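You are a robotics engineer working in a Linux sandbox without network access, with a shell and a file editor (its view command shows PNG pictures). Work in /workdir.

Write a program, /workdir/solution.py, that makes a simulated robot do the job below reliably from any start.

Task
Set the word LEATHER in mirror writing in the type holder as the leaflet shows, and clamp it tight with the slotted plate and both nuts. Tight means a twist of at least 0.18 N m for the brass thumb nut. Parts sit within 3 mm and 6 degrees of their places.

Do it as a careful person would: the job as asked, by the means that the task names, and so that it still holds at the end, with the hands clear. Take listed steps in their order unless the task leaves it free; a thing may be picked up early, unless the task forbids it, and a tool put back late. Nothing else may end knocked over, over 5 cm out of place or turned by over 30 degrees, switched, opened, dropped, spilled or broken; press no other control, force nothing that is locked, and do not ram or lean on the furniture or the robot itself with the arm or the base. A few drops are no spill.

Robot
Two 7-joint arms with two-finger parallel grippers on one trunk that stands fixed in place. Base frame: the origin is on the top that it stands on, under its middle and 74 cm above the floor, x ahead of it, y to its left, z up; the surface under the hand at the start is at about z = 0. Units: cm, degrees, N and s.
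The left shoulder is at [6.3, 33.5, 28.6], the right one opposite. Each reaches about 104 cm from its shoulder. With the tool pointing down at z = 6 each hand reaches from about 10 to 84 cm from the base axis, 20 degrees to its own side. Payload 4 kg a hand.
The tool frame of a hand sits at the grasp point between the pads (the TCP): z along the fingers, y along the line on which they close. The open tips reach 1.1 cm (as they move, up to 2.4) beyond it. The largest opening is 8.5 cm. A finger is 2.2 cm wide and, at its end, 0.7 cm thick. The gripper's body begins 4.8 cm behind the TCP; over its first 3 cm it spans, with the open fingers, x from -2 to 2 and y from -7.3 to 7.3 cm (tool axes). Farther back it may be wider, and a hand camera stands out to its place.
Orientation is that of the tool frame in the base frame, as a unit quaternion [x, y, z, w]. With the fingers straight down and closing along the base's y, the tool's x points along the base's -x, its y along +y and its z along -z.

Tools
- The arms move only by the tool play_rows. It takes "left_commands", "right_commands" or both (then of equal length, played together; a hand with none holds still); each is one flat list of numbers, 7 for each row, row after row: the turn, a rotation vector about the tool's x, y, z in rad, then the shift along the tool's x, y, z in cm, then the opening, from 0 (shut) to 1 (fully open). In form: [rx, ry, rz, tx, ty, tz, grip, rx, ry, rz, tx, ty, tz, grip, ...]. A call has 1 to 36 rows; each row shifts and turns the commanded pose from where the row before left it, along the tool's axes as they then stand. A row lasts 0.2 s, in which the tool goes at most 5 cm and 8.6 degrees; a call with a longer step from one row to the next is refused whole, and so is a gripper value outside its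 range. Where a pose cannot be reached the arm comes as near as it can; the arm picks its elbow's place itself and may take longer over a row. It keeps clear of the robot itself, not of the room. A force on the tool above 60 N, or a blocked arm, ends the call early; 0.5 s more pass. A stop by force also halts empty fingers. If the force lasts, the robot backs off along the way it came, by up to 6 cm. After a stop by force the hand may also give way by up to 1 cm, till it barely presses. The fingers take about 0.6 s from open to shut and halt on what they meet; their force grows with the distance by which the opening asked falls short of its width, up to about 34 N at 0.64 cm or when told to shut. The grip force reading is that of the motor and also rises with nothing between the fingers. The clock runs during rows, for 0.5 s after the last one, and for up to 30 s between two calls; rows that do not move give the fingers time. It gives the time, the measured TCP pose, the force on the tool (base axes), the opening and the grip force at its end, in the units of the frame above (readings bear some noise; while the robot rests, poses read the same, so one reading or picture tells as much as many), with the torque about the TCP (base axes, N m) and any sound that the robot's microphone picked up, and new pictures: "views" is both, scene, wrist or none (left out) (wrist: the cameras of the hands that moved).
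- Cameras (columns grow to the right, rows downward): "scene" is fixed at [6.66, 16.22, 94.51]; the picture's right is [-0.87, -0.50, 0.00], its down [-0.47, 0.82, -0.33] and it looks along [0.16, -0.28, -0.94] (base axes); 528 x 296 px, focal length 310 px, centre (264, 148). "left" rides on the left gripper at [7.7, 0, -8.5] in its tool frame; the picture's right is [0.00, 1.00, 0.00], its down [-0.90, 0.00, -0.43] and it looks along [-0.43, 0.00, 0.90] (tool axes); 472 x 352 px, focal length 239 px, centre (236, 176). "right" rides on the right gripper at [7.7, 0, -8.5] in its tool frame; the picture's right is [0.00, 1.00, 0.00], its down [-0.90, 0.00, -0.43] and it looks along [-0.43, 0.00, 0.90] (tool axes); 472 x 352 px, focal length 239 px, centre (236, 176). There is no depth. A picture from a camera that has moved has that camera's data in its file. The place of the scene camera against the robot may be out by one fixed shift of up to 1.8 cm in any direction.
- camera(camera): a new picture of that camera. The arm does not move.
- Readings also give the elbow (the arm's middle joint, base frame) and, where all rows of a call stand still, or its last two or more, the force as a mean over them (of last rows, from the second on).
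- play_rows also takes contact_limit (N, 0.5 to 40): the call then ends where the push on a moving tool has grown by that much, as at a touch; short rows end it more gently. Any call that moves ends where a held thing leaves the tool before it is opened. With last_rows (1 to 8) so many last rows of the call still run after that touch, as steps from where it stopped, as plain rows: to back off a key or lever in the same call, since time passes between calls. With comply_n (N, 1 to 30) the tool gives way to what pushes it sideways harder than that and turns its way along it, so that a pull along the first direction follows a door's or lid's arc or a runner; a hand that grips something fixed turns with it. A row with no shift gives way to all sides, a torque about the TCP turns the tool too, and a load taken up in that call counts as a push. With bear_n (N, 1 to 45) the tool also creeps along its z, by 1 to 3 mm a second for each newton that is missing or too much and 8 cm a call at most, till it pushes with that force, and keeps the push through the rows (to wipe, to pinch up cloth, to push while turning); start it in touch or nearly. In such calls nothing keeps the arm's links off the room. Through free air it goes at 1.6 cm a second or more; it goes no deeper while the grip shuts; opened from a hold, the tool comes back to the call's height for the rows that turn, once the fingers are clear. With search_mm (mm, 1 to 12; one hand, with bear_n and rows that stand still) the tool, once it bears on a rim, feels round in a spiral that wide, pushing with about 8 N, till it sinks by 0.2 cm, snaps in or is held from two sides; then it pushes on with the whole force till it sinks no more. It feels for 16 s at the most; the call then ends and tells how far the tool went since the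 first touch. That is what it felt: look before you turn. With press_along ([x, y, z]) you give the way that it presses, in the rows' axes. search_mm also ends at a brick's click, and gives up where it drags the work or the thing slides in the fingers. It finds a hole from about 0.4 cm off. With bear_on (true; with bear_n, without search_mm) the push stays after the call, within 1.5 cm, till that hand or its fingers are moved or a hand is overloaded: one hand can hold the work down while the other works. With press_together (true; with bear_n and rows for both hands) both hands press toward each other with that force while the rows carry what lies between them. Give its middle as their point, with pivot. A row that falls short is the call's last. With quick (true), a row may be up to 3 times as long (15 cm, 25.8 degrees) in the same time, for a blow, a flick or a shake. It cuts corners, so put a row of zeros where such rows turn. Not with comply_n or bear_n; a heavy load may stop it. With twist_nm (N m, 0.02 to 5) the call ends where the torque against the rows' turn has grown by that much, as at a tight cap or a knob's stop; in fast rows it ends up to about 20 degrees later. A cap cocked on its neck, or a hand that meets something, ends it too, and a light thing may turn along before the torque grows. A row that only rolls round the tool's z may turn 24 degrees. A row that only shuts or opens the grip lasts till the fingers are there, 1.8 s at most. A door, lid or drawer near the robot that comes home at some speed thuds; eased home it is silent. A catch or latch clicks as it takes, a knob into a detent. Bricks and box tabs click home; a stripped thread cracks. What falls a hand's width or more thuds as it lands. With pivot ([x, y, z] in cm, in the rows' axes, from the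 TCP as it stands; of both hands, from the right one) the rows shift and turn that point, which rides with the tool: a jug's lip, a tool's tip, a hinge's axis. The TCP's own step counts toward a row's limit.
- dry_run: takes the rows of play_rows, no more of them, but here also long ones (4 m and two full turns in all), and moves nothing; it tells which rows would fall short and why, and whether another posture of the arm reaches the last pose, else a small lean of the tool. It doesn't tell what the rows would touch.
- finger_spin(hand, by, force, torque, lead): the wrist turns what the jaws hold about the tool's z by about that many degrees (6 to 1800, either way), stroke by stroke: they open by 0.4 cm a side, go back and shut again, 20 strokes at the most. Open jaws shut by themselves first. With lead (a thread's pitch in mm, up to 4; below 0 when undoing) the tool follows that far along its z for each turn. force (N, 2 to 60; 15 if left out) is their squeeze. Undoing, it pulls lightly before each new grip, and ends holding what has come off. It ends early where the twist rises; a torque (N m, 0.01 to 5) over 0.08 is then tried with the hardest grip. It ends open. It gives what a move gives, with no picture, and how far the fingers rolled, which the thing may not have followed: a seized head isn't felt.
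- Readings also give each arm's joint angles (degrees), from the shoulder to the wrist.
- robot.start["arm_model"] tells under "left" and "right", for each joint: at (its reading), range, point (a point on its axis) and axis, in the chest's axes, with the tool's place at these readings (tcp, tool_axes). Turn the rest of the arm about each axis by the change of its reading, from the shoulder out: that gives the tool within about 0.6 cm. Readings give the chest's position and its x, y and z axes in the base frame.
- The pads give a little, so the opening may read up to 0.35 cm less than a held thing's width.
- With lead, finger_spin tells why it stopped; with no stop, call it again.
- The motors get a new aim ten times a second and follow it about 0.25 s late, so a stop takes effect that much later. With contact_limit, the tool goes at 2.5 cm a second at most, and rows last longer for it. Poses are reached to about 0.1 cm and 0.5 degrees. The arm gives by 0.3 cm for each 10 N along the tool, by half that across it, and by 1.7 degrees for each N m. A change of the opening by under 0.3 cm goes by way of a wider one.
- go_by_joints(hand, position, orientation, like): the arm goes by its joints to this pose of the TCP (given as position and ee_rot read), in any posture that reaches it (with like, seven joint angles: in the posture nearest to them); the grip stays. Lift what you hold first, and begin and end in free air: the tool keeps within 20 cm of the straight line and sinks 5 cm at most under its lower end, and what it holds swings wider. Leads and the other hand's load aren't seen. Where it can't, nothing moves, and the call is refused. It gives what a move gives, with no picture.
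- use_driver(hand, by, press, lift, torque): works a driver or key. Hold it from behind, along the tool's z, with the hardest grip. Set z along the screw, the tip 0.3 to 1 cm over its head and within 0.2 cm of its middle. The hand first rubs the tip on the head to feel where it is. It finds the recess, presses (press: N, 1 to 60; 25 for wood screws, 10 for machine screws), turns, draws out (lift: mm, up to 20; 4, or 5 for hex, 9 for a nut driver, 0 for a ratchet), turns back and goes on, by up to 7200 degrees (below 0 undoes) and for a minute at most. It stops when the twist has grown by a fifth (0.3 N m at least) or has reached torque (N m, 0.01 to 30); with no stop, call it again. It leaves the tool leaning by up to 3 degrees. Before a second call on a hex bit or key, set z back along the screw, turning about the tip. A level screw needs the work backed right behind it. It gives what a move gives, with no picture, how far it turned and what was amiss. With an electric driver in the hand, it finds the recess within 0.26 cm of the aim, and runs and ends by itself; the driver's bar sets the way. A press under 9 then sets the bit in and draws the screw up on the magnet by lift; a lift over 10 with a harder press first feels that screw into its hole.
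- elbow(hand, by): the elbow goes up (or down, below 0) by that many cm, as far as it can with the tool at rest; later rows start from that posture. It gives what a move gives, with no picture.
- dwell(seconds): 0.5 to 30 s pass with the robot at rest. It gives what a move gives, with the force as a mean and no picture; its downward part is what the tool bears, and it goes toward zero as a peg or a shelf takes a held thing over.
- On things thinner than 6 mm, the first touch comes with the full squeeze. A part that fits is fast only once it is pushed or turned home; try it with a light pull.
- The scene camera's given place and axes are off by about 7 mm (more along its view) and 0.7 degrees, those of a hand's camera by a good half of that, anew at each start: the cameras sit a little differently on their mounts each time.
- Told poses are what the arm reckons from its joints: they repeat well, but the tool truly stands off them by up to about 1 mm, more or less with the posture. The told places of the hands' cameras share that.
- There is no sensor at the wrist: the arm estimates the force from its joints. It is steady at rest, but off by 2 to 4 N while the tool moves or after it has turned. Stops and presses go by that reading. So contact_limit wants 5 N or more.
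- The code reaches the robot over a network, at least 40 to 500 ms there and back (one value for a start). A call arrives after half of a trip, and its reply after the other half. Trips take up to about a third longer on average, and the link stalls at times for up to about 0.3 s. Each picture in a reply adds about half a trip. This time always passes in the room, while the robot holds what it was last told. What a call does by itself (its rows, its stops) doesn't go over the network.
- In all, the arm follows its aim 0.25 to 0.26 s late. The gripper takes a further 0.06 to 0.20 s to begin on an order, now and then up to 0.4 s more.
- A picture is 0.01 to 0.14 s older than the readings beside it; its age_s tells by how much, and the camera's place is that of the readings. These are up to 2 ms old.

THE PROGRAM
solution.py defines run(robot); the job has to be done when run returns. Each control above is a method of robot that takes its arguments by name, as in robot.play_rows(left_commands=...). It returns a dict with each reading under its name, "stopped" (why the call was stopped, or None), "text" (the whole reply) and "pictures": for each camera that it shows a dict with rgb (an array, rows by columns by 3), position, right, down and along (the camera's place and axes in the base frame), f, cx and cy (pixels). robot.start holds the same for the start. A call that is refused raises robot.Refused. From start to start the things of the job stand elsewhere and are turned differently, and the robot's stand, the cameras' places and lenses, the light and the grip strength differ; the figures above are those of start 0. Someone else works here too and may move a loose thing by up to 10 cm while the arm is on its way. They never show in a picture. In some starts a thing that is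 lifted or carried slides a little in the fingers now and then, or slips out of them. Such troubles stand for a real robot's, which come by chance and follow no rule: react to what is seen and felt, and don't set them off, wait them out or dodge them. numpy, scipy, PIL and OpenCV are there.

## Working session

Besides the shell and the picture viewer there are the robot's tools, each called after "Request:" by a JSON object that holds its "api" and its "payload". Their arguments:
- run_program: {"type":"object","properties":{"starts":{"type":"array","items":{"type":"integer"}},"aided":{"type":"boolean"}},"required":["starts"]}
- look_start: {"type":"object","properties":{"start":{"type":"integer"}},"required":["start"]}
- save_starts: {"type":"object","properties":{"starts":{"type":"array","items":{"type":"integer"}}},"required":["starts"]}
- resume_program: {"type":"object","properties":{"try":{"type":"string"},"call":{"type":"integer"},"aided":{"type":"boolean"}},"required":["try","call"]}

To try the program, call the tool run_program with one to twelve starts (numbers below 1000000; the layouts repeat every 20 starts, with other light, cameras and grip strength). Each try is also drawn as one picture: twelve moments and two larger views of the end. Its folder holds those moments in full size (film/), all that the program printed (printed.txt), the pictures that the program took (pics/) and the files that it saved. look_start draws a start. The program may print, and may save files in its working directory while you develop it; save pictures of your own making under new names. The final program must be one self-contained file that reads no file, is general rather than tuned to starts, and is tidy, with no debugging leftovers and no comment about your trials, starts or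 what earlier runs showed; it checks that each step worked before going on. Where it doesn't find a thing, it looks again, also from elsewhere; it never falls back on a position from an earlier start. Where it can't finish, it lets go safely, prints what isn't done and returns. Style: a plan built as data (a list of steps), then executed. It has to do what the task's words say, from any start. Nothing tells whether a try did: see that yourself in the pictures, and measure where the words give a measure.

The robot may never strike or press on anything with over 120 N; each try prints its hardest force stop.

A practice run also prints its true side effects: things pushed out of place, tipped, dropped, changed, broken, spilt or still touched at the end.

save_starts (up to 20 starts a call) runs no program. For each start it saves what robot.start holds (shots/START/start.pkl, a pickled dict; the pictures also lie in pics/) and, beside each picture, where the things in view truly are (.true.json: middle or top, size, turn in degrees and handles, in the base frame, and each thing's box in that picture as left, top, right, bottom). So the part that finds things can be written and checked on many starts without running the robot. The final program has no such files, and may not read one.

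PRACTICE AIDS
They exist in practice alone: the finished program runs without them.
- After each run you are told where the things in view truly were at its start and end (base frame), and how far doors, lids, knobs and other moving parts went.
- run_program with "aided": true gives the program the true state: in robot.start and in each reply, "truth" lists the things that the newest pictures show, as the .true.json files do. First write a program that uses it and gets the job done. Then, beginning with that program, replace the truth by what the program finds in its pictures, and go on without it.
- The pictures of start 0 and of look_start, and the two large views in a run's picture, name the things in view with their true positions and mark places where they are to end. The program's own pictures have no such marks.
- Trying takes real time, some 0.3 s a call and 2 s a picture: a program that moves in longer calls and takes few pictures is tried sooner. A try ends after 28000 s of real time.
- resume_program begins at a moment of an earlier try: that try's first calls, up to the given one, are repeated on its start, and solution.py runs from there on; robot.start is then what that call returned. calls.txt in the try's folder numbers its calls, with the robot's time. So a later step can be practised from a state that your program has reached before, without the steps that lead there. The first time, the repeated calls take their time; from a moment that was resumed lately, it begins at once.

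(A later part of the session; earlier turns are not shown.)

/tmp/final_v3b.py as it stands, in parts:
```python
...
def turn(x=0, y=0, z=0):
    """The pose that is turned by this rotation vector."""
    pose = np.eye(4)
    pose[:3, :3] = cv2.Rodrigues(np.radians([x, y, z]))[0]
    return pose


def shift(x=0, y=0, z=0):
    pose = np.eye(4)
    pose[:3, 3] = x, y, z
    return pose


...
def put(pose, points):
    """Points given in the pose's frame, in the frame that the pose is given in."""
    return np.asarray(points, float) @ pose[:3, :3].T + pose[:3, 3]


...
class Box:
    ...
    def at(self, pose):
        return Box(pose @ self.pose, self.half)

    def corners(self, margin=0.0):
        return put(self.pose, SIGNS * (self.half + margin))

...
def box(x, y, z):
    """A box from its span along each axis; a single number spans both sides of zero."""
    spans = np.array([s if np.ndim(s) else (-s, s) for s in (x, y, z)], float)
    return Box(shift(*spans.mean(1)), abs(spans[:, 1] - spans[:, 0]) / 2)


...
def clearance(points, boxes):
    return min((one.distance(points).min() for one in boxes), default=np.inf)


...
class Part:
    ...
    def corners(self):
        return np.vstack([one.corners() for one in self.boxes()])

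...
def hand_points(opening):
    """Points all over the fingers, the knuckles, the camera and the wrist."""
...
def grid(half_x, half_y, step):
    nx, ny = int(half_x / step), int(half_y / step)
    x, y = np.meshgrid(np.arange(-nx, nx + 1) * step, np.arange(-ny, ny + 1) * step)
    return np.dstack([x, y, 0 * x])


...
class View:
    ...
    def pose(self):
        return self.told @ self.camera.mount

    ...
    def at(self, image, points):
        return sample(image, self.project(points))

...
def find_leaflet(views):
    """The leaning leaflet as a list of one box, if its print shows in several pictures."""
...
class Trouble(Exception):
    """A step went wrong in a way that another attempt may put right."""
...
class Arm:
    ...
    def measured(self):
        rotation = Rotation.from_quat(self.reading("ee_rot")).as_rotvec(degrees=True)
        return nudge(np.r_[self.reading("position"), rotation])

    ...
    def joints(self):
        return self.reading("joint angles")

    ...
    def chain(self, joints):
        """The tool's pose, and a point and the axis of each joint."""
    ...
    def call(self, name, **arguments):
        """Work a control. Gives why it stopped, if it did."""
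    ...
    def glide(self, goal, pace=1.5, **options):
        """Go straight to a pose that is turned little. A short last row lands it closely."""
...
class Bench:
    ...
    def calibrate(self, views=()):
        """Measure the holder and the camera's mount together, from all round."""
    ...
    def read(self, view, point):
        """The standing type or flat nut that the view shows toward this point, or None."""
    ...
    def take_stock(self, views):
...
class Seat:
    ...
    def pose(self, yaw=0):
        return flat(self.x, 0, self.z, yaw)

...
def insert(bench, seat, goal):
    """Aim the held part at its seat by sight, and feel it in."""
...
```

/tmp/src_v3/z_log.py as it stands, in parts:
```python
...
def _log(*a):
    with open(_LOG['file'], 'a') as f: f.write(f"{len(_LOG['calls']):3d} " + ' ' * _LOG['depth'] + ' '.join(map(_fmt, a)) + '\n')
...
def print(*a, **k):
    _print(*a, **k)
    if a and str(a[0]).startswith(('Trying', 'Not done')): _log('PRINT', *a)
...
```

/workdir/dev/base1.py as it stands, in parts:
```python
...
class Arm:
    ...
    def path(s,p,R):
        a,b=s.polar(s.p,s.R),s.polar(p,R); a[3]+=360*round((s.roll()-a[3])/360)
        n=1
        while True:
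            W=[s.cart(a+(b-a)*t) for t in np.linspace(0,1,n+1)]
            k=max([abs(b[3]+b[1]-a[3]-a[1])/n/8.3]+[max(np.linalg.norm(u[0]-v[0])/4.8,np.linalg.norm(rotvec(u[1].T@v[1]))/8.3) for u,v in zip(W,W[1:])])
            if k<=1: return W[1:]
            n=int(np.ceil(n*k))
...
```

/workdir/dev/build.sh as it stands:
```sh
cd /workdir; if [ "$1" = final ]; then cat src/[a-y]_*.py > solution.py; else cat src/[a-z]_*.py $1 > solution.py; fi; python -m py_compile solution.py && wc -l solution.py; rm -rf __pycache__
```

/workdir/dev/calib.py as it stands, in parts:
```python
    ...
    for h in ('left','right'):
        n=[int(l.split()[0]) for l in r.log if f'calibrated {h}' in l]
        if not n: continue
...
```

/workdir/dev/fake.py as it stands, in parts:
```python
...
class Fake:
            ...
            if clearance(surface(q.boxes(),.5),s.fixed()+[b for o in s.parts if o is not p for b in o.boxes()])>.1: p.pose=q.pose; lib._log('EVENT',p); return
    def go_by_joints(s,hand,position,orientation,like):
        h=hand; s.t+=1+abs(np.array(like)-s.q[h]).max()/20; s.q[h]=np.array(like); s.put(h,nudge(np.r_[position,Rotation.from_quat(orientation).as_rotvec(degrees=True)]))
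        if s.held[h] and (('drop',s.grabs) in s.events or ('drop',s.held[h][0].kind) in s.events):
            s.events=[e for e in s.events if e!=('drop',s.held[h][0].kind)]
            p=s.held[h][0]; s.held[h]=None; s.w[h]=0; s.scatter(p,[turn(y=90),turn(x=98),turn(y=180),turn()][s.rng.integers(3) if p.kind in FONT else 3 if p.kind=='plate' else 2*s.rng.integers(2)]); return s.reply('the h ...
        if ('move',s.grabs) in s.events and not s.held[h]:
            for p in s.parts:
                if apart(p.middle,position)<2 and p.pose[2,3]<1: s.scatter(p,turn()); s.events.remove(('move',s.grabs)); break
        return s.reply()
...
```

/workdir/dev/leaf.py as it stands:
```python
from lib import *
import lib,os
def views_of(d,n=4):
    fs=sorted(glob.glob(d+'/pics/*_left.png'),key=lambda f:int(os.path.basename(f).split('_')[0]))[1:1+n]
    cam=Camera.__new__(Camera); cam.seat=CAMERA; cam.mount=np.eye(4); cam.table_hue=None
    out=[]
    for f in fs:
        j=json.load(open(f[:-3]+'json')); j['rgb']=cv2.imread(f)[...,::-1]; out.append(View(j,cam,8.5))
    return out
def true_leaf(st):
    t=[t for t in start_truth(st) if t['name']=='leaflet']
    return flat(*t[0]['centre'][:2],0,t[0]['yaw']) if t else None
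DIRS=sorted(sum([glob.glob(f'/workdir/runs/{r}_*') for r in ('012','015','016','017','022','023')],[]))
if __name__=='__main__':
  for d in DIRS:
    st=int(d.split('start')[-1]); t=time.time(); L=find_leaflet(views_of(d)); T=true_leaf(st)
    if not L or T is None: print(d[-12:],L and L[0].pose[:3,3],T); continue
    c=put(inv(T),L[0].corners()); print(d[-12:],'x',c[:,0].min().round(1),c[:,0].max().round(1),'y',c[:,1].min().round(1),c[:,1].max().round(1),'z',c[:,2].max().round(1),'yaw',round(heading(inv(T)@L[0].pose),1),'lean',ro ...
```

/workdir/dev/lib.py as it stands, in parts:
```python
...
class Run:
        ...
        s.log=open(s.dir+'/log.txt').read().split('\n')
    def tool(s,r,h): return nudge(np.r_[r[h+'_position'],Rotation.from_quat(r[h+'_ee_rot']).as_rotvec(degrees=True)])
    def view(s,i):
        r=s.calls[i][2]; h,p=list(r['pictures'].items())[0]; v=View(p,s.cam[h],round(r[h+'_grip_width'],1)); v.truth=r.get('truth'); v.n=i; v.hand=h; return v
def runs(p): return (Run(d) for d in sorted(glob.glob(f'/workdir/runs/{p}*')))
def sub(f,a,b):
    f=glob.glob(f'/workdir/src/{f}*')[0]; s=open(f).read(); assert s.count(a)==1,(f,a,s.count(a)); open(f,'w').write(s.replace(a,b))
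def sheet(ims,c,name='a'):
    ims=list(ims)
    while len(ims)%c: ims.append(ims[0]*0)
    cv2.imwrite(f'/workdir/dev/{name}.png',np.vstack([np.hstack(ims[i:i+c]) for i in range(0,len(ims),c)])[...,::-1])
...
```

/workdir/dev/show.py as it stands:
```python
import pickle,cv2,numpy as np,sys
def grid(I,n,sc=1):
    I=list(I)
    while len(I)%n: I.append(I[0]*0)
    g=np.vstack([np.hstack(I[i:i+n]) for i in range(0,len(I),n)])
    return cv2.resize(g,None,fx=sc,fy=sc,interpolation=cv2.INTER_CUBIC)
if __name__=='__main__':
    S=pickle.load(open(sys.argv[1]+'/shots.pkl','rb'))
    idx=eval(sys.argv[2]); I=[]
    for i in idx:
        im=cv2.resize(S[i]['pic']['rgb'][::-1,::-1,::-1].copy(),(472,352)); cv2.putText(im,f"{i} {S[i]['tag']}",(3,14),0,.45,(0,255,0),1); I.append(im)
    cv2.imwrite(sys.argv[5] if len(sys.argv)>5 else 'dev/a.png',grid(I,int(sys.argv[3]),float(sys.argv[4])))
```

View /workdir/dev/a.png

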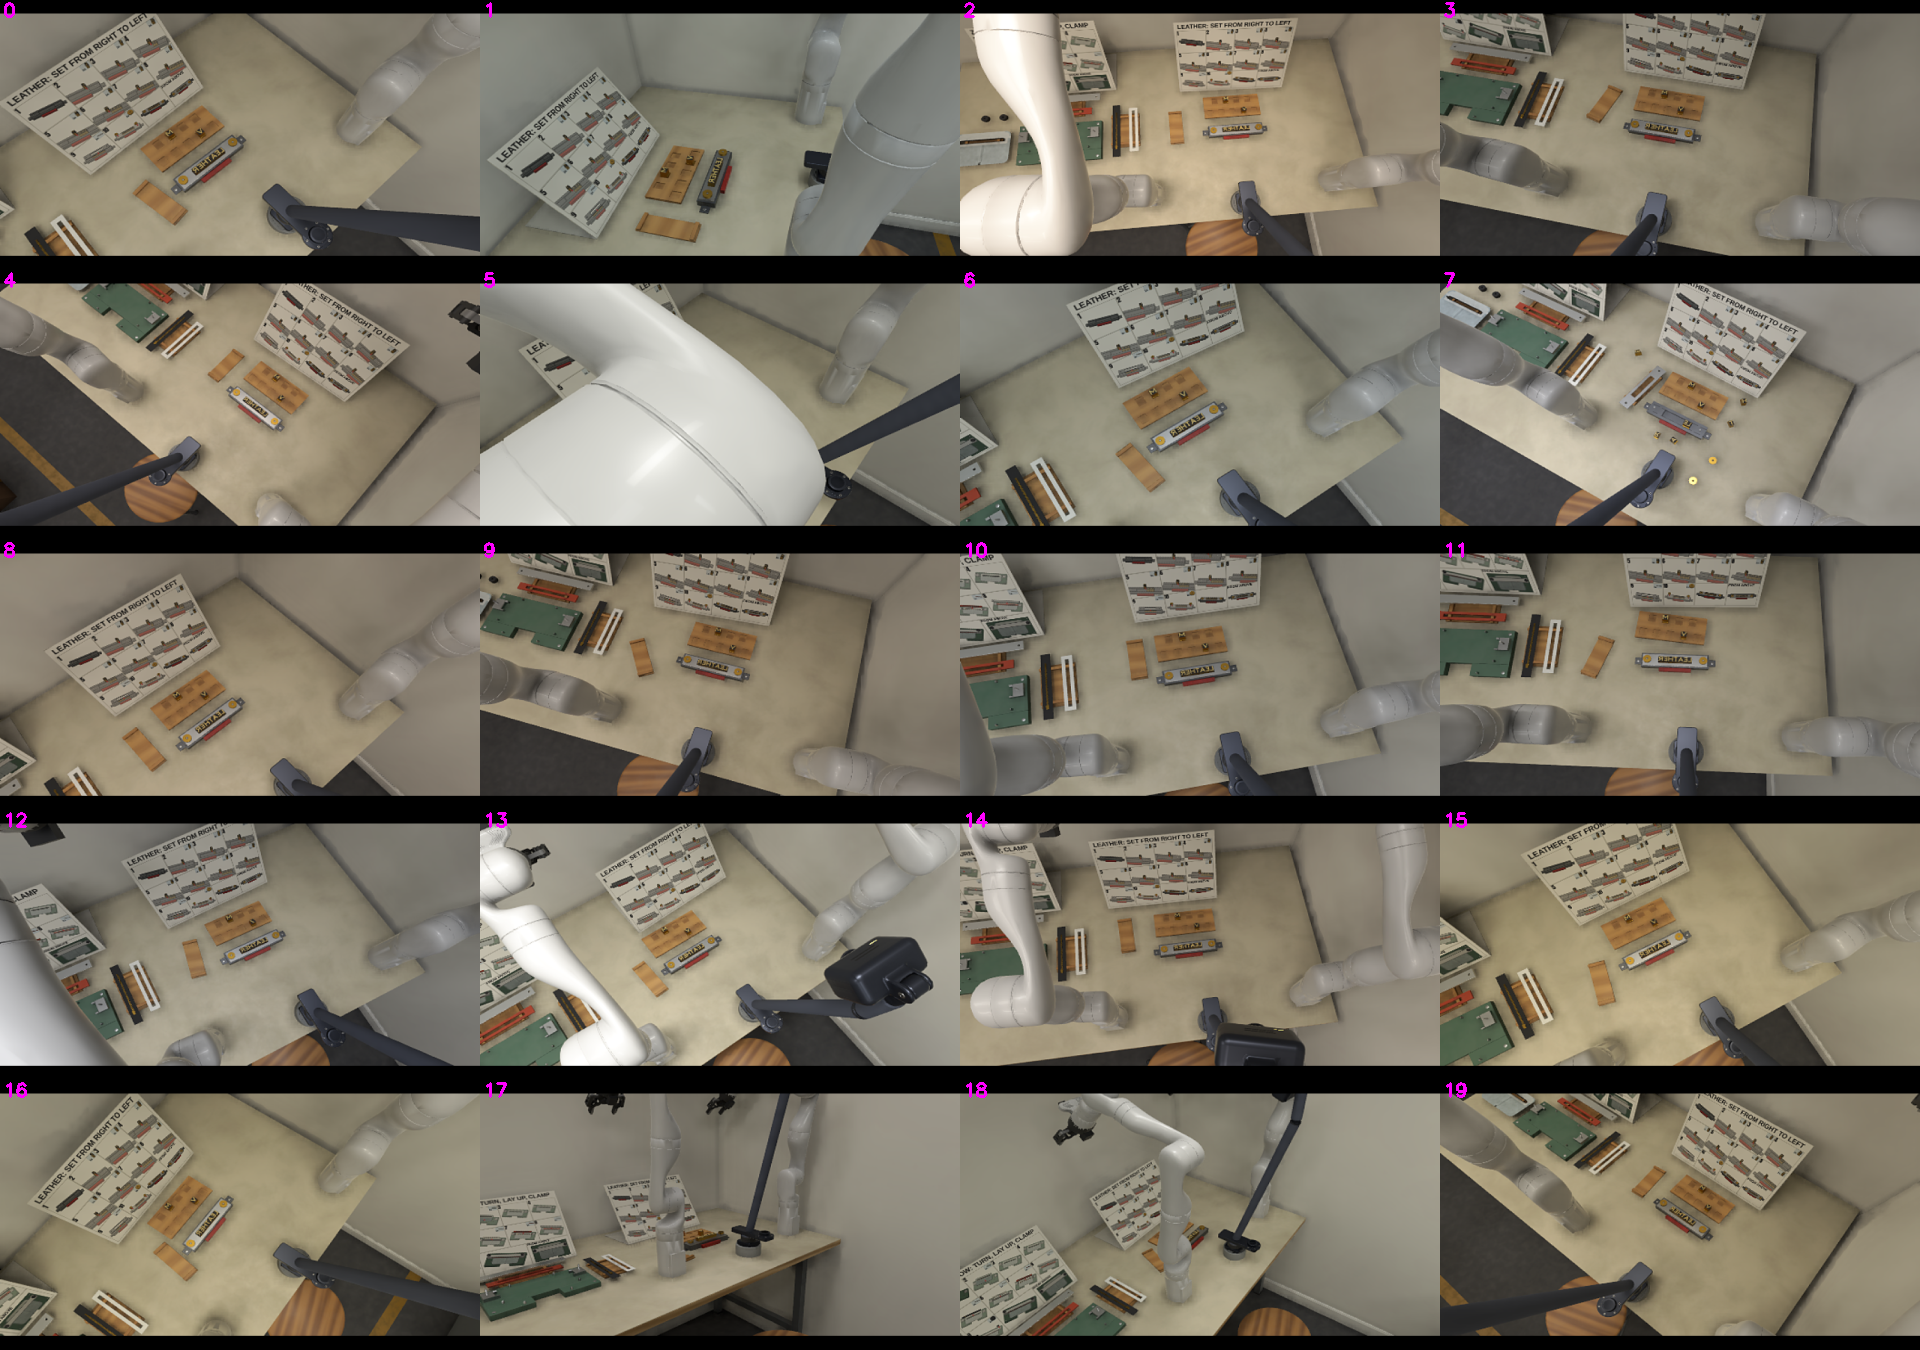

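```bash
cd /workdir/dev; cat > /tmp/edit.py <<'EOF'
import sys; sys.path.insert(0,'/workdir/dev')
from lib import sub
sub('c_', '''    ends, tables = [], [view.bare_table for view in views]
    for way, start in zip((-1, 1), np.percentile((on_sheet - middle) @ level, (5, 95))):
        x = start + way * np.arange(0, 40, 0.5)
        probes = put(pose, [[(a, height, 0) for height in (1, 2, 3, 4)] for a in x])
        beyond = np.any([view.at(t, probes).min(1) > 0.9 for view, t in zip(views, tables)], axis=0)
        ends.append(x[beyond.argmax() if beyond.any() else -1])
    return [box(ends, (0, 31), (-3, 0.3)).at(pose)]
''', '''    return pose, put(inv(pose), on_sheet)
''')
EOF
python /tmp/edit.py; python - <<'EOF'
from leaf import *
ims=[]; D={}
for d in DIRS:
    st=int(d.split('start')[-1]); V=views_of(d); pose,P=find_leaflet(V); T=true_leaf(st)
    D[d]=(pose,P)
    if T is not None:
        x=put(inv(T)@pose,P)[:,0]; print(d[-12:],len(P),np.percentile(x,(0,2,5,50,95,98,100)).round(1))
    else: print(d[-12:],len(P),np.percentile(put(pose,P)[:,1],(0,2,5,50,95,98,100)).round(1))
    if st in (187,190,168) and '023' not in d:
        g=grid(45,18,.2)+(0,15,0)
        ims+=[v.at(v.rgb,put(pose,g)).astype(np.uint8)[::-1] for v in V]
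sheet(ims,4); pickle.dump(D,open('/tmp/leafD.pkl','wb'))
EOF
```

```text
012_start100 54 [-19.6 -19.2 -18.2   9.   19.5  19.8  20.1]
012_start101 47 [-19.6 -18.9 -18.8   8.6  19.9  20.3  21. ]
012_start102 75 [-19.6 -18.3 -16.3  -3.1  16.7  19.1  19.4]
012_start104 117 [-21.  -20.7 -20.6  -9.1  18.9  19.6  21.1]
012_start110 37 [-19.1 -19.1 -18.8   3.8  53.7  54.   54.7]
012_start112 75 [-20.9 -18.3 -10.7   0.8  15.   19.5  20.4]
015_start122 104 [-20.8 -19.6 -18.7  -1.6  16.7  19.4  19.9]
015_start123 145 [-19.7 -18.2 -12.2   0.3  13.4  19.1  19.6]
015_start124 143 [-20.4 -19.7 -19.5  -6.4  15.3  18.3  20. ]
015_start126 66 [-21.2 -21.  -20.7  -3.6  10.   10.4  13. ]
015_start127 151 [-20.7 -19.9 -18.1   1.2  19.2  19.9  20.5]
015_start128 65 [-17.8 -10.6  -9.5   0.3  19.4  19.8  19.8]
015_start129 83 [-19.8 -19.6 -19.3   6.2  14.6  17.   19.5]
015_start131 104 [-21.  -19.8 -18.3  -0.8  19.1  19.5  20.4]
015_start132 58 [-19.9 -19.8 -19.6   1.4  17.4  18.9  19.6]
015_start133 130 [-20.2 -19.  -17.3  -4.8  16.8  19.2  20. ]
015_start137 91 [-20.8 -20.2 -20.    0.6  18.9  19.2  20. ]
015_start138 159 [-18.2 -17.4 -11.5   0.8  18.9  19.7  19.8]
016_start140 82 [-20.2 -19.3 -18.6   1.   19.4  19.9  20.6]
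016_start141 83 [-20.  -19.6 -18.7   0.9  16.6  18.5  19. ]
016_start145 101 [-49.8 -48.7 -20.5  -1.8  14.9  17.4  19.8]
016_start147 92 [-21.1 -20.2 -19.3   1.9  19.   19.3  20. ]
016_start148 93 [-21.  -19.4 -17.6   1.   19.6  19.7  20.7]
016_start150 115 [-19.5 -18.9 -18.6   2.4  17.6  53.5  55. ]
016_start154 208 [-19.8 -18.9 -10.    6.1  16.9  19.1  20.3]
016_start155 96 [-20.3 -19.  -15.2  -1.8  18.2  18.9  19.1]
016_start156 72 [-19.4 -19.4 -19.2   1.8  19.6  20.   20.1]
016_start157 145 [-20.5 -19.5 -19.1   3.1  18.   19.9  20. ]
016_start158 261 [-19.6 -17.9 -15.4   0.3  18.7  19.5  19.8]
016_start159 93 [-20.5 -19.1 -13.5   1.4  18.8  19.8  19.8]
017_start162 99 [-20.2 -17.9 -17.3  -1.7  15.5  19.6  20. ]
017_start163 102 [-20.8 -19.2 -15.2  -0.7  18.6  19.1  19.2]
017_start164 105 [-21.4 -21.1 -19.9  -9.1  12.2  18.3  19. ]
017_start166 152 [-20.7 -20.5 -19.7  -3.1  13.9  15.1  16.4]
017_start167 62 [-19.5 -18.  -17.3  -0.3  19.1  19.5  19.7]
017_start168 49 [-19.3  -8.9  -7.3   2.   20.   20.2  20.8]
017_start169 207 [-19.4 -19.  -12.9   8.9  17.9  19.8  20.6]
017_start171 73 [-20.  -19.9 -15.5  -2.1  19.3  19.5  20. ]
017_start172 141 [-20.7 -19.7 -12.8   2.1  13.8  19.5  19.9]
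017_start173 125 [-20.8 -20.3 -18.9  -4.   10.4  11.3  20.2]
017_start177 65 [-21.  -20.  -19.6   1.4  16.9  19.4  20.1]
017_start178 172 [-20.6 -19.6 -16.3   0.7  19.1  19.7  20.2]
022_start180 73 [-20.8 -19.9 -19.9   2.4  18.4  19.3  19.4]
022_start181 108 [-19.8 -19.7 -18.3   3.7  14.   18.9  19.8]
022_start183 142 [-51.3 -20.1 -15.   -0.9  19.2  19.7  20.4]
022_start184 137 [-20.  -19.2 -18.8  -3.8  16.   19.5  21.1]
022_start185 93 [-49.7 -48.5 -19.8  -1.   13.8  14.9  18.9]
022_start186 103 [-20.7 -19.9 -19.8  -1.3  14.7  15.5  17.2]
022_start187 127 [-18.  -16.9 -12.5  -1.4  13.2  16.8  19.2]
022_start190 93 [-19.7 -19.2 -13.9   2.1  52.2  53.3  54.5]
022_start194 71 [-21.  -20.2 -19.2   2.3  15.7  19.   19.2]
022_start195 134 [-19.9 -19.8 -19.7  -2.1  11.8  19.2  19.7]
022_start196 206 [-20.9 -19.7 -19.1  -0.1  11.8  13.3  18.9]
022_start199 112 [-19.8 -19.3 -14.2   1.6  16.2  19.6  19.9]
023_start187 151 [-19.9 -18.  -12.3  -1.1  18.7  19.2  20. ]
```

View /workdir/dev/a.png

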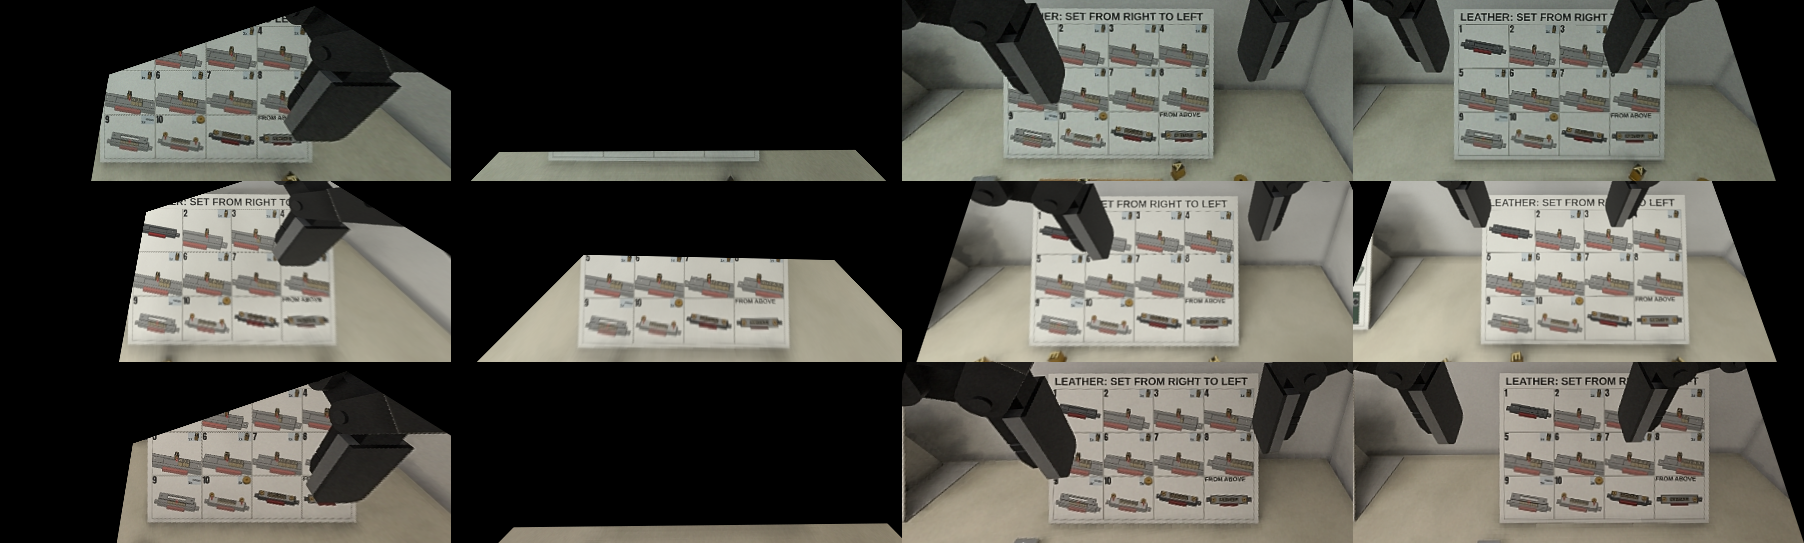

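```bash
cd /workdir/dev; python - <<'EOF'
from lib import *
F=[]
for r in list(runs('015'))+list(runs('016')):
    for n,k,rep in r.calls:
        if n=='go_by_joints' and isinstance(rep,dict):
            h=k['hand']; F.append((norm(rep[h+'_force']),norm(np.subtract(rep[h+'_position'],k['position'])),int(r.name),rep['time'],bool(rep['stopped'])))
F=np.array(F); print(len(F),np.percentile(F[:,0],(50,90,99,99.9,100)),np.percentile(F[F[:,4]==0,1],(50,90,99,99.9,100))); print(F[np.argsort(-F[:,0])[:12]])
EOF
cat > /tmp/edit.py <<'EOF'
import sys; sys.path.insert(0,'/workdir/dev')
from lib import sub
sub('c_', '''    return pose, put(inv(pose), on_sheet)
''', '''    printed = (on_sheet - middle) @ level
    printed = printed[abs(printed - np.median(printed)) < 0.75 * LEAFLET_WIDTH]
    ends = np.r_[printed, printed.max() - LEAFLET_WIDTH, printed.min() + LEAFLET_WIDTH]
    return [box((ends.min() - 1, ends.max() + 1), (0, LEAFLET_HEIGHT), (-3, 0.3)).at(pose)]
''')
sub('c_', '''    """The leaning leaflet as a list of one box, if its print shows in several pictures."""
''', '''    """The leaning leaflet as a list of one box, if its print shows in several pictures.

    The box takes in every place where a sheet that bears this print could stand.
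    """
''')
sub('b_', '''COLUMN = box(5, 5, (0, 34))
# Kept free, in the holder's frame: the side of the wall on the right, and the table's far left.
BOUNDS = [box((45, 90), 90, (0, 150)), box((-90, -45), 90, (0, 30))]
''', '''COLUMN = box(5, 5, (0, 34))
LEAFLET_WIDTH, LEAFLET_HEIGHT = 42, 31.5
# Kept free, in the holder's frame: the walls on the right and behind, and the table's far left.
BOUNDS = [box((45, 90), 90, (0, 150)), box(90, (41, 90), (0, 150)), box((-90, -45), 90, (0, 30))]
''')
EOF
python /tmp/edit.py; python leaf.py | awk '{print $1,$3,$4,$6,$7,$9}' | column -c 200
```

```text
3381 [ 2.08  4.75  9.45 13.95 15.33] [0.05 0.08 0.11 0.12 0.14]
[[ 15.33   0.07 156.   472.3    0.  ]
 [ 14.8    0.02 156.   448.5    0.  ]
 [ 14.44   0.05 156.   497.1    0.  ]
 [ 14.3    0.07 156.   493.5    0.  ]
 [ 13.38   0.01 156.   466.8    0.  ]
 [ 13.12   0.08 156.   459.4    0.  ]
 [ 12.98   0.02 156.   463.4    0.  ]
 [ 12.62   0.02 156.   455.1    0.  ]
 [ 12.26   0.05 156.   857.6    0.  ]
 [ 12.22   0.03 156.   234.4    0.  ]
 [ 12.2    0.01 156.   863.     0.  ]
 [ 11.3    0.07 156.     8.1    0.  ]]bash: column: command not found
```

```bash
cd /workdir/dev; python leaf.py | awk '{printf "%s %s %s | %s %s %s;   ", $1,$3,$4,$6,$7,$9; if (NR%3==0) print ""}'; cat texts.py
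```

```text
012_start100 -23.0 23.5 | -10.4 8.7 27.4;   012_start101 -22.1 23.4 | -9.2 9.6 27.5;   012_start102 -23.7 23.4 | -10.3 9.0 27.4;   
012_start104 -22.0 22.1 | -9.5 9.1 27.5;   012_start110 -1.33 13.07] |   ;   012_start112 -22.7 22.1 | -10.3 8.4 27.4;   
015_start122 -23.1 22.3 | -11.0 7.9 27.3;   015_start123 -23.4 23.4 | -10.5 8.5 27.4;   015_start124 -23.1 22.6 | -10.8 8.3 27.5;   
015_start126 -30.3 21.9 | -11.6 8.5 27.4;   015_start127 -22.5 22.4 | -9.7 8.2 28.0;   015_start128 -23.2 25.2 | -10.5 8.1 27.5;   
015_start129 -23.6 23.3 | -9.9 9.1 27.4;   015_start131 -22.6 22.1 | -10.8 8.1 27.3;   015_start132 -23.4 23.1 | -9.9 9.0 27.4;   
015_start133 -23.0 22.9 | -10.6 8.5 27.3;   015_start137 -23.1 22.2 | -9.1 9.5 27.5;   015_start138 -23.4 24.9 | -10.5 8.3 27.6;   
016_start140 -22.4 22.9 | -10.3 8.6 27.4;   016_start141 -24.0 23.0 | -10.4 8.5 27.5;   016_start145 -23.2 22.7 | -10.3 9.1 27.4;   
016_start147 -23.0 21.9 | -9.9 8.6 27.5;   016_start148 -22.3 22.1 | -9.7 9.1 27.4;   016_start150 -0.57 12.93] |   ;   
016_start154 -22.8 23.3 | -11.2 8.4 27.2;   016_start155 -24.0 22.8 | -10.6 8.6 27.4;   016_start156 -23.0 23.8 | -10.3 9.2 27.4;   
016_start157 -23.4 22.6 | -11.4 9.7 26.6;   016_start158 -23.3 23.5 | -10.4 8.9 27.4;   016_start159 -23.2 22.6 | -10.0 9.0 27.4;   
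017_start162 -23.0 23.0 | -10.5 8.5 27.5;   017_start163 -23.9 22.3 | -10.3 8.5 27.5;   017_start164 -24.3 22.0 | -10.5 9.4 27.4;   
017_start166 -26.6 22.3 | -10.8 7.9 27.4;   017_start167 -23.4 23.5 | -9.9 8.4 27.7;   017_start168 -22.2 23.8 | -10.6 8.4 27.4;   
017_start169 -22.5 23.7 | -10.9 8.5 27.4;   017_start171 -23.1 23.0 | -10.2 8.7 27.5;   017_start172 -23.3 22.4 | -10.8 8.2 27.5;   
017_start173 -23.0 22.3 | -10.4 8.8 27.4;   017_start177 -22.9 22.0 | -10.6 8.0 27.5;   017_start178 -22.8 22.4 | -9.9 8.7 27.4;   
022_start180 -23.8 22.3 | -11.0 8.6 27.4;   022_start181 -23.3 23.4 | -10.4 8.6 27.6;   022_start183 -22.7 22.3 | -10.3 8.4 27.8;   
022_start184 -21.9 23.0 | -10.5 8.6 27.3;   022_start185 -24.1 23.0 | -10.5 8.2 27.4;   022_start186 -25.8 22.3 | -9.5 9.2 27.4;   
022_start187 -23.9 25.1 | -10.3 8.2 27.9;   022_start190 -0.04 12.9 | None  ;   022_start194 -23.9 22.0 | -11.0 8.2 27.4;   
022_start195 -23.4 23.1 | -10.3 8.3 27.5;   022_start196 -24.1 22.1 | -10.7 8.1 27.4;   022_start199 -23.2 23.2 | -10.7 7.8 27.6;   
023_start187 -23.1 23.2 | -10.9 9.0 27.7;   from lib import *
import re, collections
for d in sorted(glob.glob(f'/workdir/runs/{sys.argv[1]}_*')):
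    st,calls,_=pickle.load(open(d+'/calls.pkl','rb')); C=collections.Counter()
    for i,(n,k,r) in enumerate(calls):
        if isinstance(r,str): C['REFUSED '+r[:60]]+=1; continue
        for l in r['text'].split('\n'):
            if re.search('leant|hardest|blocked|thud|crack|short',l): C[re.sub(r'[-\d.]+','#',l)[:110]]+=1
    print(d[-8:],dict(C))
```

```bash
cd /workdir/dev; python - <<'EOF'
from leaf import *
import re
for r in list(runs('015'))+list(runs('016'))+list(runs('023')):
    n=int([l for l in r.log if 'calibrated' in l][0].split()[0]); st=int(r.name)
    V=[r.view(i) for i in range(n) if isinstance(r.calls[i][2],dict) and r.calls[i][2]['pictures']]
    T=true_leaf(st)
    if T is None: continue
    out=[]
    for views in (views_of(r.dir),V):
        t=time.time(); L=find_leaflet(views)[0]; P=inv(T)@L.pose@shift(z=L.half[2]-.3)
        n_,p=P[:3,2],P[:3,3]
        out+=[np.array([p[1]-((x-p[0])*n_[0]+(z-p[2])*n_[2])/n_[1] for z in (0,25) for x in (-21,21)]).round(1),put(inv(T),L.corners())[:,0].min().round(1),put(inv(T),L.corners())[:,0].max().round(1),'|']
    print(st,len(V),*out,round(time.time()-t,1))
EOF
```

```text
122 9 [-10.7 -10.8   4.    3.9] -23.1 22.3 | [-10.   -9.9   4.3   4.4] -23.3 22.3 | 0.4
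123 9 [-10.2  -9.9   4.3   4.6] -23.4 23.4 | [-10.   -9.8   4.2   4.4] -23.6 23.2 | 0.3
124 9 [-10.  -10.5   4.3   3.8] -23.1 22.6 | [-10.  -10.    4.4   4.4] -23.4 22.6 | 0.4
126 9 [-11.1 -10.    3.5   4.6] -30.3 21.9 | [-10.1  -9.8   4.3   4.6] -24.1 22.4 | 0.3
127 9 [-9.4 -9.2  3.8  4.1] -22.5 22.4 | [-10.  -10.    4.4   4.4] -22.6 22.5 | 0.4
128 9 [-10.2 -10.2   4.1   4.1] -23.2 25.2 | [-9.8 -9.9  4.6  4.5] -23.2 22.4 | 0.3
129 9 [-9.6 -9.2  4.8  5.2] -23.6 23.3 | [-10.1  -9.8   4.3   4.5] -23.4 23.1 | 0.4
131 9 [-10.5 -10.5   4.2   4.2] -22.6 22.1 | [-10.1  -9.8   4.3   4.6] -22.7 23.3 | 0.3
132 9 [-9.6 -9.5  4.9  5.1] -23.4 23.1 | [-10.   -9.6   4.3   4.8] -22.8 21.5 | 0.3
133 9 [-10.1 -10.4   4.6   4.3] -23.0 22.9 | [ -9.9 -10.    4.6   4.5] -23.4 22.4 | 0.4
137 9 [-8.8 -8.9  5.6  5.5] -23.1 22.2 | [ -9.8 -10.    4.6   4.4] -22.6 21.5 | 0.4
138 9 [-10.2  -9.7   3.8   4.3] -23.4 24.9 | [ -9.8 -10.    4.5   4.3] -23.1 23.1 | 0.3
140 9 [ -9.7 -10.    4.7   4.4] -22.4 22.9 | [-10.2  -9.9   4.3   4.6] -22.8 22.4 | 0.4
141 9 [-10.1  -9.9   4.3   4.5] -24.0 23.0 | [ -9.8 -10.1   4.6   4.3] -23.4 23.5 | 0.3
145 9 [ -9.4 -10.    5.2   4.6] -23.2 22.7 | [-9.9 -9.9  4.4  4.4] -23.5 22.3 | 0.3
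147 9 [-9.6 -9.7  4.7  4.6] -23.0 21.9 | [-9.9 -9.6  4.4  4.7] -22.8 22.3 | 0.4
148 9 [-9.3 -9.4  5.2  5. ] -22.3 22.1 | [-10.   -9.8   4.3   4.5] -23.5 21.7 | 0.4
154 9 [-10.3 -10.9   4.5   4. ] -22.8 23.3 | [-10.2 -10.    4.2   4.4] -22.7 22.3 | 0.3
155 9 [-10.3  -9.8   4.2   4.7] -24.0 22.8 | [-9.9 -9.9  4.4  4.4] -23.2 22.5 | 0.3
156 9 [ -9.2 -10.    5.3   4.5] -23.0 23.8 | [-10.   -9.9   4.4   4.5] -23.3 23.2 | 0.3
157 9 [-11.1 -10.    5.1   6.2] -23.4 22.6 | [-9.9 -9.9  4.5  4.4] -22.5 22.5 | 0.4
158 9 [ -9.5 -10.1   4.9   4.4] -23.3 23.5 | [ -9.8 -10.    4.6   4.4] -23.3 23.2 | 0.4
159 9 [-9.4 -9.8  5.1  4.7] -23.2 22.6 | [-10.   -9.7   4.3   4.6] -23.7 22.2 | 0.5
187 9 [-10.6  -9.1   3.4   4.9] -23.1 23.2 | [-10.1  -9.9   4.3   4.5] -22.6 23.1 | 0.4
```

```bash
cd /workdir/dev; cat > /tmp/edit.py <<'EOF'
import sys; sys.path.insert(0,'/workdir/dev')
from lib import sub
sub('d_', '''        if norm((goal - self.aim)[:3, 3]) > 0.3:
            self.arrive(goal, self.glide(goal))
''', '''        if norm((goal - self.aim)[:3, 3]) < 0.3:
            return
        if self.glide(goal) or norm((goal - self.measured())[:3, 3]) > 0.8:
            self.aim = self.measured()
            raise Trouble(f"the {self.hand} arm did not arrive")
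''')
sub('d_', '''        stopped = self.call("go_by_joints", hand=self.hand, position=goal[:3, 3].tolist(),
                            orientation=Rotation.from_matrix(goal[:3, :3]).as_quat().tolist(),
                            like=joints.tolist())
        self.arrive(goal, stopped)

    def arrive(self, goal, stopped):
        self.aim = self.measured()
        if stopped or norm(self.aim[:3, 3] - goal[:3, 3]) > 0.8:
            raise Trouble(f"the {self.hand} arm did not arrive: {stopped or 'it fell short'}")
        self.aim = goal
''', '''        """Go by the joints, and come straight back if that does not reach the goal."""
        def go(pose, like):
            return self.call("go_by_joints", hand=self.hand, position=pose[:3, 3].tolist(),
                             orientation=Rotation.from_matrix(pose[:3, :3]).as_quat().tolist(),
                             like=like.tolist())

        start = self.aim, self.joints
        if go(goal, joints) or norm((goal - self.measured())[:3, 3]) > 0.4:
            with suppress(self.robot.Refused):
                go(*start)
            raise Trouble(f"the {self.hand} arm was held up on its way")
        self.aim = goal
''')
sub('g_', '''    bench.take_stock(bench.calibrate(views))
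''', '''    views = bench.calibrate(views)
    bench.leaflet = find_leaflet(views) or bench.leaflet
    bench.take_stock(views)
''')
sub('c_', "(0, LEAFLET_HEIGHT), (-3, 0.3))", "(0, LEAFLET_HEIGHT), (-3, 0.4))")
EOF
python /tmp/edit.py; cd ..; awk 'length>100' src/[a-y]*.py; sh dev/build.sh; sed -n 1,62p dev/fake.py; sed -n 96,140p dev/fake.py; nproc
```

```text
2055 solution.py
"""Kinematic stand-in for the robot, to shake out logic errors."""
import os; os.environ['OMP_NUM_THREADS']=os.environ['OPENBLAS_NUM_THREADS']='1'
import lib
from lib import *
cv2.setNumThreads(1)
exec(compile(open('/workdir/src/z_log.py').read(),'/workdir/src/z_log.py','exec'),lib.__dict__)
def world(st):
    T=start_truth(st)
    for f in glob.glob(f'/workdir/runs/007_start{20+st%20}/shots.pkl'):
        for s in pickle.load(open(f,'rb')): T+=[t for t in s['truth'] if all(apart(t['centre'],u['centre'])>1 for u in T)]
    parts=[];W={'leaflet':dict(centre=[61,4],yaw=-90)}
    for t in T:
        k=kind_of(t); c=np.array(t['centre'],float); W[k]=t
        if k in FONT or k in('nut','plate'):
            if k=='plate': c[2]=1.65
            if k=='nut': c[2]=.55
            parts.append(Part(k,flat(*c,t['yaw'])@turn(y=t['tilt'])@shift(z=-{'nut':.55,'plate':.25}.get(k,1.4))))
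    bx,by=W['type board']['centre'][:2]
    H=flat(round((bx-11.5)/5)*5,round((by+.5)/5)*5-.5,0,-90); B=BOARD.at(flat(bx,by,0,W['type board']['yaw']))
    L=box(21.3,(0,30),(-.3,0)).at(flat(*W['leaflet']['centre'][:2],0,W['leaflet']['yaw'])@shift(y=-9)@turn(x=60))
    R=[b.at(flat(*W['plate']['centre'][:2],0,W['plate']['yaw'])) for b in PLATE_REST]
    return parts,H,B,L,R
class Fake:
    class Refused(Exception): pass
    def __init__(s,st,events=()):
        s.start=pickle.load(open(f'/workdir/shots/{st%20}/start.pkl','rb')); s.parts,s.H,s.B,s.L,s.R=world(st); s.rng=np.random.default_rng(st); s.t=0; s.events=list(events); s.grabs=0
        s.k={h:Arm(s,h) for h in('left','right')}; s.pose={h:a.measured() for h,a in s.k.items()}; s.q={h:a.joints for h,a in s.k.items()}; s.w={h:8.5 for h in s.k}; s.held={h:None for h in s.k}
        s.mount={h:nudge(s.rng.normal(0,.25,6)) for h in s.k}; s.turned={}
        s.tex=cv2.resize((s.rng.random((40,56))>.3).astype(np.float32),(430,300),interpolation=cv2.INTER_CUBIC)
    def fixed(s): return [b.at(s.H) for b in HOLDER+[RED_BAR]]+[s.B,s.L]+s.R+MAST
    def render(s,h):
        told=s.pose[h]@CAMERA; C=told@s.mount[h]; eye=C[:3,3]; u,v=np.meshgrid(np.arange(472)-235.5,np.arange(352)-175.5); D=np.dstack([u/239,v/239,u*0+1])@C[:3,:3].T
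        depth=np.where(D[...,2]<0,-eye[2]/np.minimum(D[...,2],-1e-6),1e6); im=np.zeros(D.shape)+(185,178,155)
        steel,wood,brass=(105,108,115),(165,115,65),(190,140,35)
        hb=[box(10.5,2.4,(0,1.6)),HOLDER[1]]+[b for k in(-1,1) for b in(box((5.14*k,10.5*k),2.4,(0,2.23)),box(10.5,(1.24*k,2.4*k),(0,2.23)))]+[Box(b.pose,b.half*(.6,.6,1)) for b in STUDS]
        items=[(b.at(s.H),steel,None) for b in hb]+[(RED_BAR.at(s.H),(160,55,55),None),(s.B,wood,None),(s.L,(220,220,215),'leaf')]+[(b,wood,None) for b in s.R]+[(b,(50,50,55),None) for b in MAST[:-1]+[b.at(s.pose[h]) for b in finger_boxes(s.w[h])]]
        items+=[(b,(190,195,205) if p.kind=='plate' else brass,p) for p in s.parts for b in p.boxes()]
        for b,col,p in items:
            loc=put(inv(C),b.corners())
            if loc[:,2].max()<.5: continue
            if loc[:,2].min()<.5: x0,y0,x1,y1=0,0,472,352
            else: px=loc[:,:2]/loc[:,2:]*239+(236,176); x0,y0=np.clip(px.min(0)-1,0,999).astype(int); x1,y1=np.clip(px.max(0)+2,0,999).astype(int)
            d=D[y0:y1,x0:x1]
            if not d.size: continue
            t=b.entry(eye,eye+d); m=(t<depth[y0:y1,x0:x1])&(t>0); P=eye+d[m]*t[m][:,None]; l=put(inv(b.pose),P); ax=(abs(l)-b.half).argmax(1); c=np.outer(.7+.3*abs(b.pose[2,ax])+.08*abs(b.pose[0,ax]),col)
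            if p=='leaf': c*=.3+.7*s.tex[np.clip((l[:,1]+15)*10,0,299).astype(int),np.clip((l[:,0]+21.3)*10,0,429).astype(int)][:,None]
            elif p:
                l=put(inv(p.pose),P)
                if p.kind=='plate':
                    ok=~(((abs(l[:,:2])<SLOT).all(1))|(np.hypot(abs(l[:,0])-8.6,l[:,1])<.37)); c=c[ok]; m[m]=ok
                elif p.kind=='nut': c[norm(l[:,:2],axis=1)<.315]=(40,30,10)
                else: top=l[:,2]>2.699; c[top]=(40,38,35)+ink(p.kind,l[top],.03)[:,None]*(175,150,85)
            im[y0:y1,x0:x1][m]=c; depth[y0:y1,x0:x1][m]=t[m]
        im=np.clip(cv2.GaussianBlur(im,(0,0),.6)+s.rng.normal(0,1.2,im.shape),0,255).astype(np.uint8)
        return dict(rgb=im,position=told[:3,3],right=told[:3,0],down=told[:3,1],along=told[:3,2],f=239.,cx=236,cy=176)
    def reply(s,stopped=None,view=None,**k):
        r=dict(stopped=stopped,text=str(stopped),time=round(s.t),pictures={view:s.render(view)} if view else {},**k)
        for h in s.k: r.update({h+'_position':s.pose[h][:3,3],h+'_ee_rot':Rotation.from_matrix(s.pose[h][:3,:3]).as_quat(),h+'_grip_width':s.w[h],h+'_joint angles':s.q[h],h+'_force':np.zeros(3)})
        return r
    def put(s,h,pose):
        s.pose[h]=pose
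        if s.held[h]: s.held[h][0].pose=pose@s.held[h][1]
            elif not s.held[h] and s.w[h]>0:
                was,s.w[h]=s.w[h],0
                for p in s.parts:
                    l=put(inv(s.pose[h]),surface(p.boxes() if p.kind!='plate' else [b.at(p.pose) for b in PLATE_RAILS],.15)); l=l[(abs(l[:,0])<1.1)&(abs(l[:,1])<was/2)&(l[:,2]<2.4)]
                    if len(l): s.w[h]=np.ptp(l[:,1]); s.held[h]=p,shift(y=-(l[:,1].max()+l[:,1].min())/2)@inv(s.pose[h])@p.pose; s.grabs+=1; s.was=p.pose; s.put(h,s.pose[h]); break
            if s.w[h]==0 and not s.held[h] and abs(row[5])<.01 and norm(row[3:5])>.01:
                for p in s.parts:
                    l=put(inv(p.pose),put(old,(0,0,tips(0))))
                    if p.kind=='plate' and (abs(l)<(5,1.6,1.2)).all(): p.pose=s.pose[h]@inv(old)@p.pose; s.dragged=p
            elif getattr(s,'dragged',None): p,s.dragged=s.dragged,None; s.rest_plate(p,p.middle[:2],heading(p.pose))
            if norm(row[:6])>1e-6 and not getattr(s,'dragged',None):
                q=s.k[h].solve(s.pose[h],s.q[h]); s.q[h]=s.q[h] if q is None else q
                pts=put(s.pose[h],hand_points(round(s.w[h],1))); p=s.held[h] and s.held[h][0]
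                hit=min(clearance(pts,s.fixed()+[b for o in s.parts if o is not p for b in (o.boxes() if o.kind!='plate' else [b.at(o.pose) for b in PLATE_RAILS])]),pts[:,2].min())<-.05
                if hit: lib._log('HAND HIT',s.pose[h])
                if p: hit|=p.corners()[:,2].min()<-.05+({'nut':3.37,'plate':2.23}.get(p.kind,1.6) if HOLDER[0].at(s.H).distance(np.r_[p.middle[:2],1])<0 else 0) and s.pose[h][2,3]<old[2,3]
                if hit and 'contact_limit' in k: s.put(h,old); return s.reply('the force on the tool changed')
        return s.reply(view=h if views else None)
    def finger_spin(s,hand,by,**k):
        p=min(s.parts,key=lambda p:apart(p.middle,s.pose[hand][:3,3])); s.held[hand]=None; s.w[hand]=3.7; a=s.turned.get(p,0); d=min(by,2250-a); s.turned[p]=a+d; p.pose[2,3]=3.37-(a+d)/3600; s.t+=d/14
        return s.reply('the twist at the wrist rose to the torque asked for' if d<by else None,**{'fingers rolled':d})
if __name__=='__main__':
    for st in eval(sys.argv[1]):
        f=Fake(st,eval(sys.argv[2]) if len(sys.argv)>2 else ()); lib._LOG.update(file=f'/tmp/fake{st}.txt',calls=[]); open(lib._LOG['file'],'w'); t=time.time()
        print('==',st)
        try: lib.run(f)
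        except Exception: import traceback; traceback.print_exc(limit=-4)
        print('sim',round(f.t),'real',round(time.time()-t),'calls',len(lib._LOG['calls']),'pics',sum(bool(c[2]['pictures']) for c in lib._LOG['calls']),'grabs',f.grabs,'hits',open(lib._LOG['file']).read().count('HAND HIT'),flush=True)
2
```

```bash
cd /workdir/dev; python - <<'EOF'
s=open('fake.py').read()
s=s.replace("""        h=hand; s.t+=1+""","""        h=hand; c=min(clearance(put(s.k[h].chain(q)[0],hand_points(round(s.w[h],1))),[s.L]) for q in np.linspace(s.q[h],like,20))
        if c<0: lib._log('SWING HIT',c); print('SWING HIT',round(c,2))
        s.t+=1+""").replace("@shift(y=-9)@turn(x=60)","@shift(y=-9.9)@turn(x=60)")
open('fake.py','w').write(s)
EOF
(timeout 570 python fake.py "list(range(0,20,2))" > /tmp/fa.txt 2>&1 &  timeout 570 python fake.py "list(range(1,20,2))" > /tmp/fb.txt 2>&1; wait); cut -c1-220 /tmp/fa.txt /tmp/fb.txt | uniq -c | grep -v "is set and"
```

```text
      1 == 0
      1 sim 977 real 31 calls 406 pics 107 grabs 10 hits 1
      1 == 2
      1 sim 1015 real 34 calls 428 pics 111 grabs 12 hits 0
      1 == 4
      1 sim 958 real 33 calls 407 pics 107 grabs 11 hits 1
      1 == 6
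      1 sim 1006 real 32 calls 416 pics 106 grabs 11 hits 1
      1 == 8
      1 sim 988 real 31 calls 414 pics 106 grabs 11 hits 1
      1 == 10
      1 sim 1002 real 33 calls 408 pics 109 grabs 10 hits 1
      1 == 12
      1 Trying to set the H type: the fingers did not close on the H
      1 sim 1113 real 37 calls 489 pics 118 grabs 15 hits 0
      1 == 14
      1 sim 984 real 34 calls 415 pics 108 grabs 11 hits 1
      1 == 16
      1 sim 1001 real 32 calls 403 pics 105 grabs 10 hits 1
      1 == 18
      1 sim 1171 real 44 calls 483 pics 117 grabs 14 hits 1
      1 == 1
      1 sim 983 real 31 calls 428 pics 108 grabs 11 hits 1
      1 == 3
      1 sim 929 real 31 calls 400 pics 103 grabs 11 hits 1
      1 == 5
      1 sim 951 real 30 calls 397 pics 105 grabs 10 hits 1
      1 == 7
      1 sim 1036 real 36 calls 424 pics 110 grabs 11 hits 1
      1 == 9
      1 sim 948 real 31 calls 405 pics 106 grabs 11 hits 1
      1 == 11
      1 sim 951 real 32 calls 406 pics 106 grabs 11 hits 1
      1 == 13
      1 sim 958 real 30 calls 396 pics 105 grabs 10 hits 1
      1 == 15
      1 sim 958 real 30 calls 401 pics 105 grabs 10 hits 1
      1 == 17
      1 sim 1118 real 39 calls 473 pics 118 grabs 13 hits 1
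      1 == 19
      1 sim 982 real 34 calls 425 pics 112 grabs 11 hits 1
```

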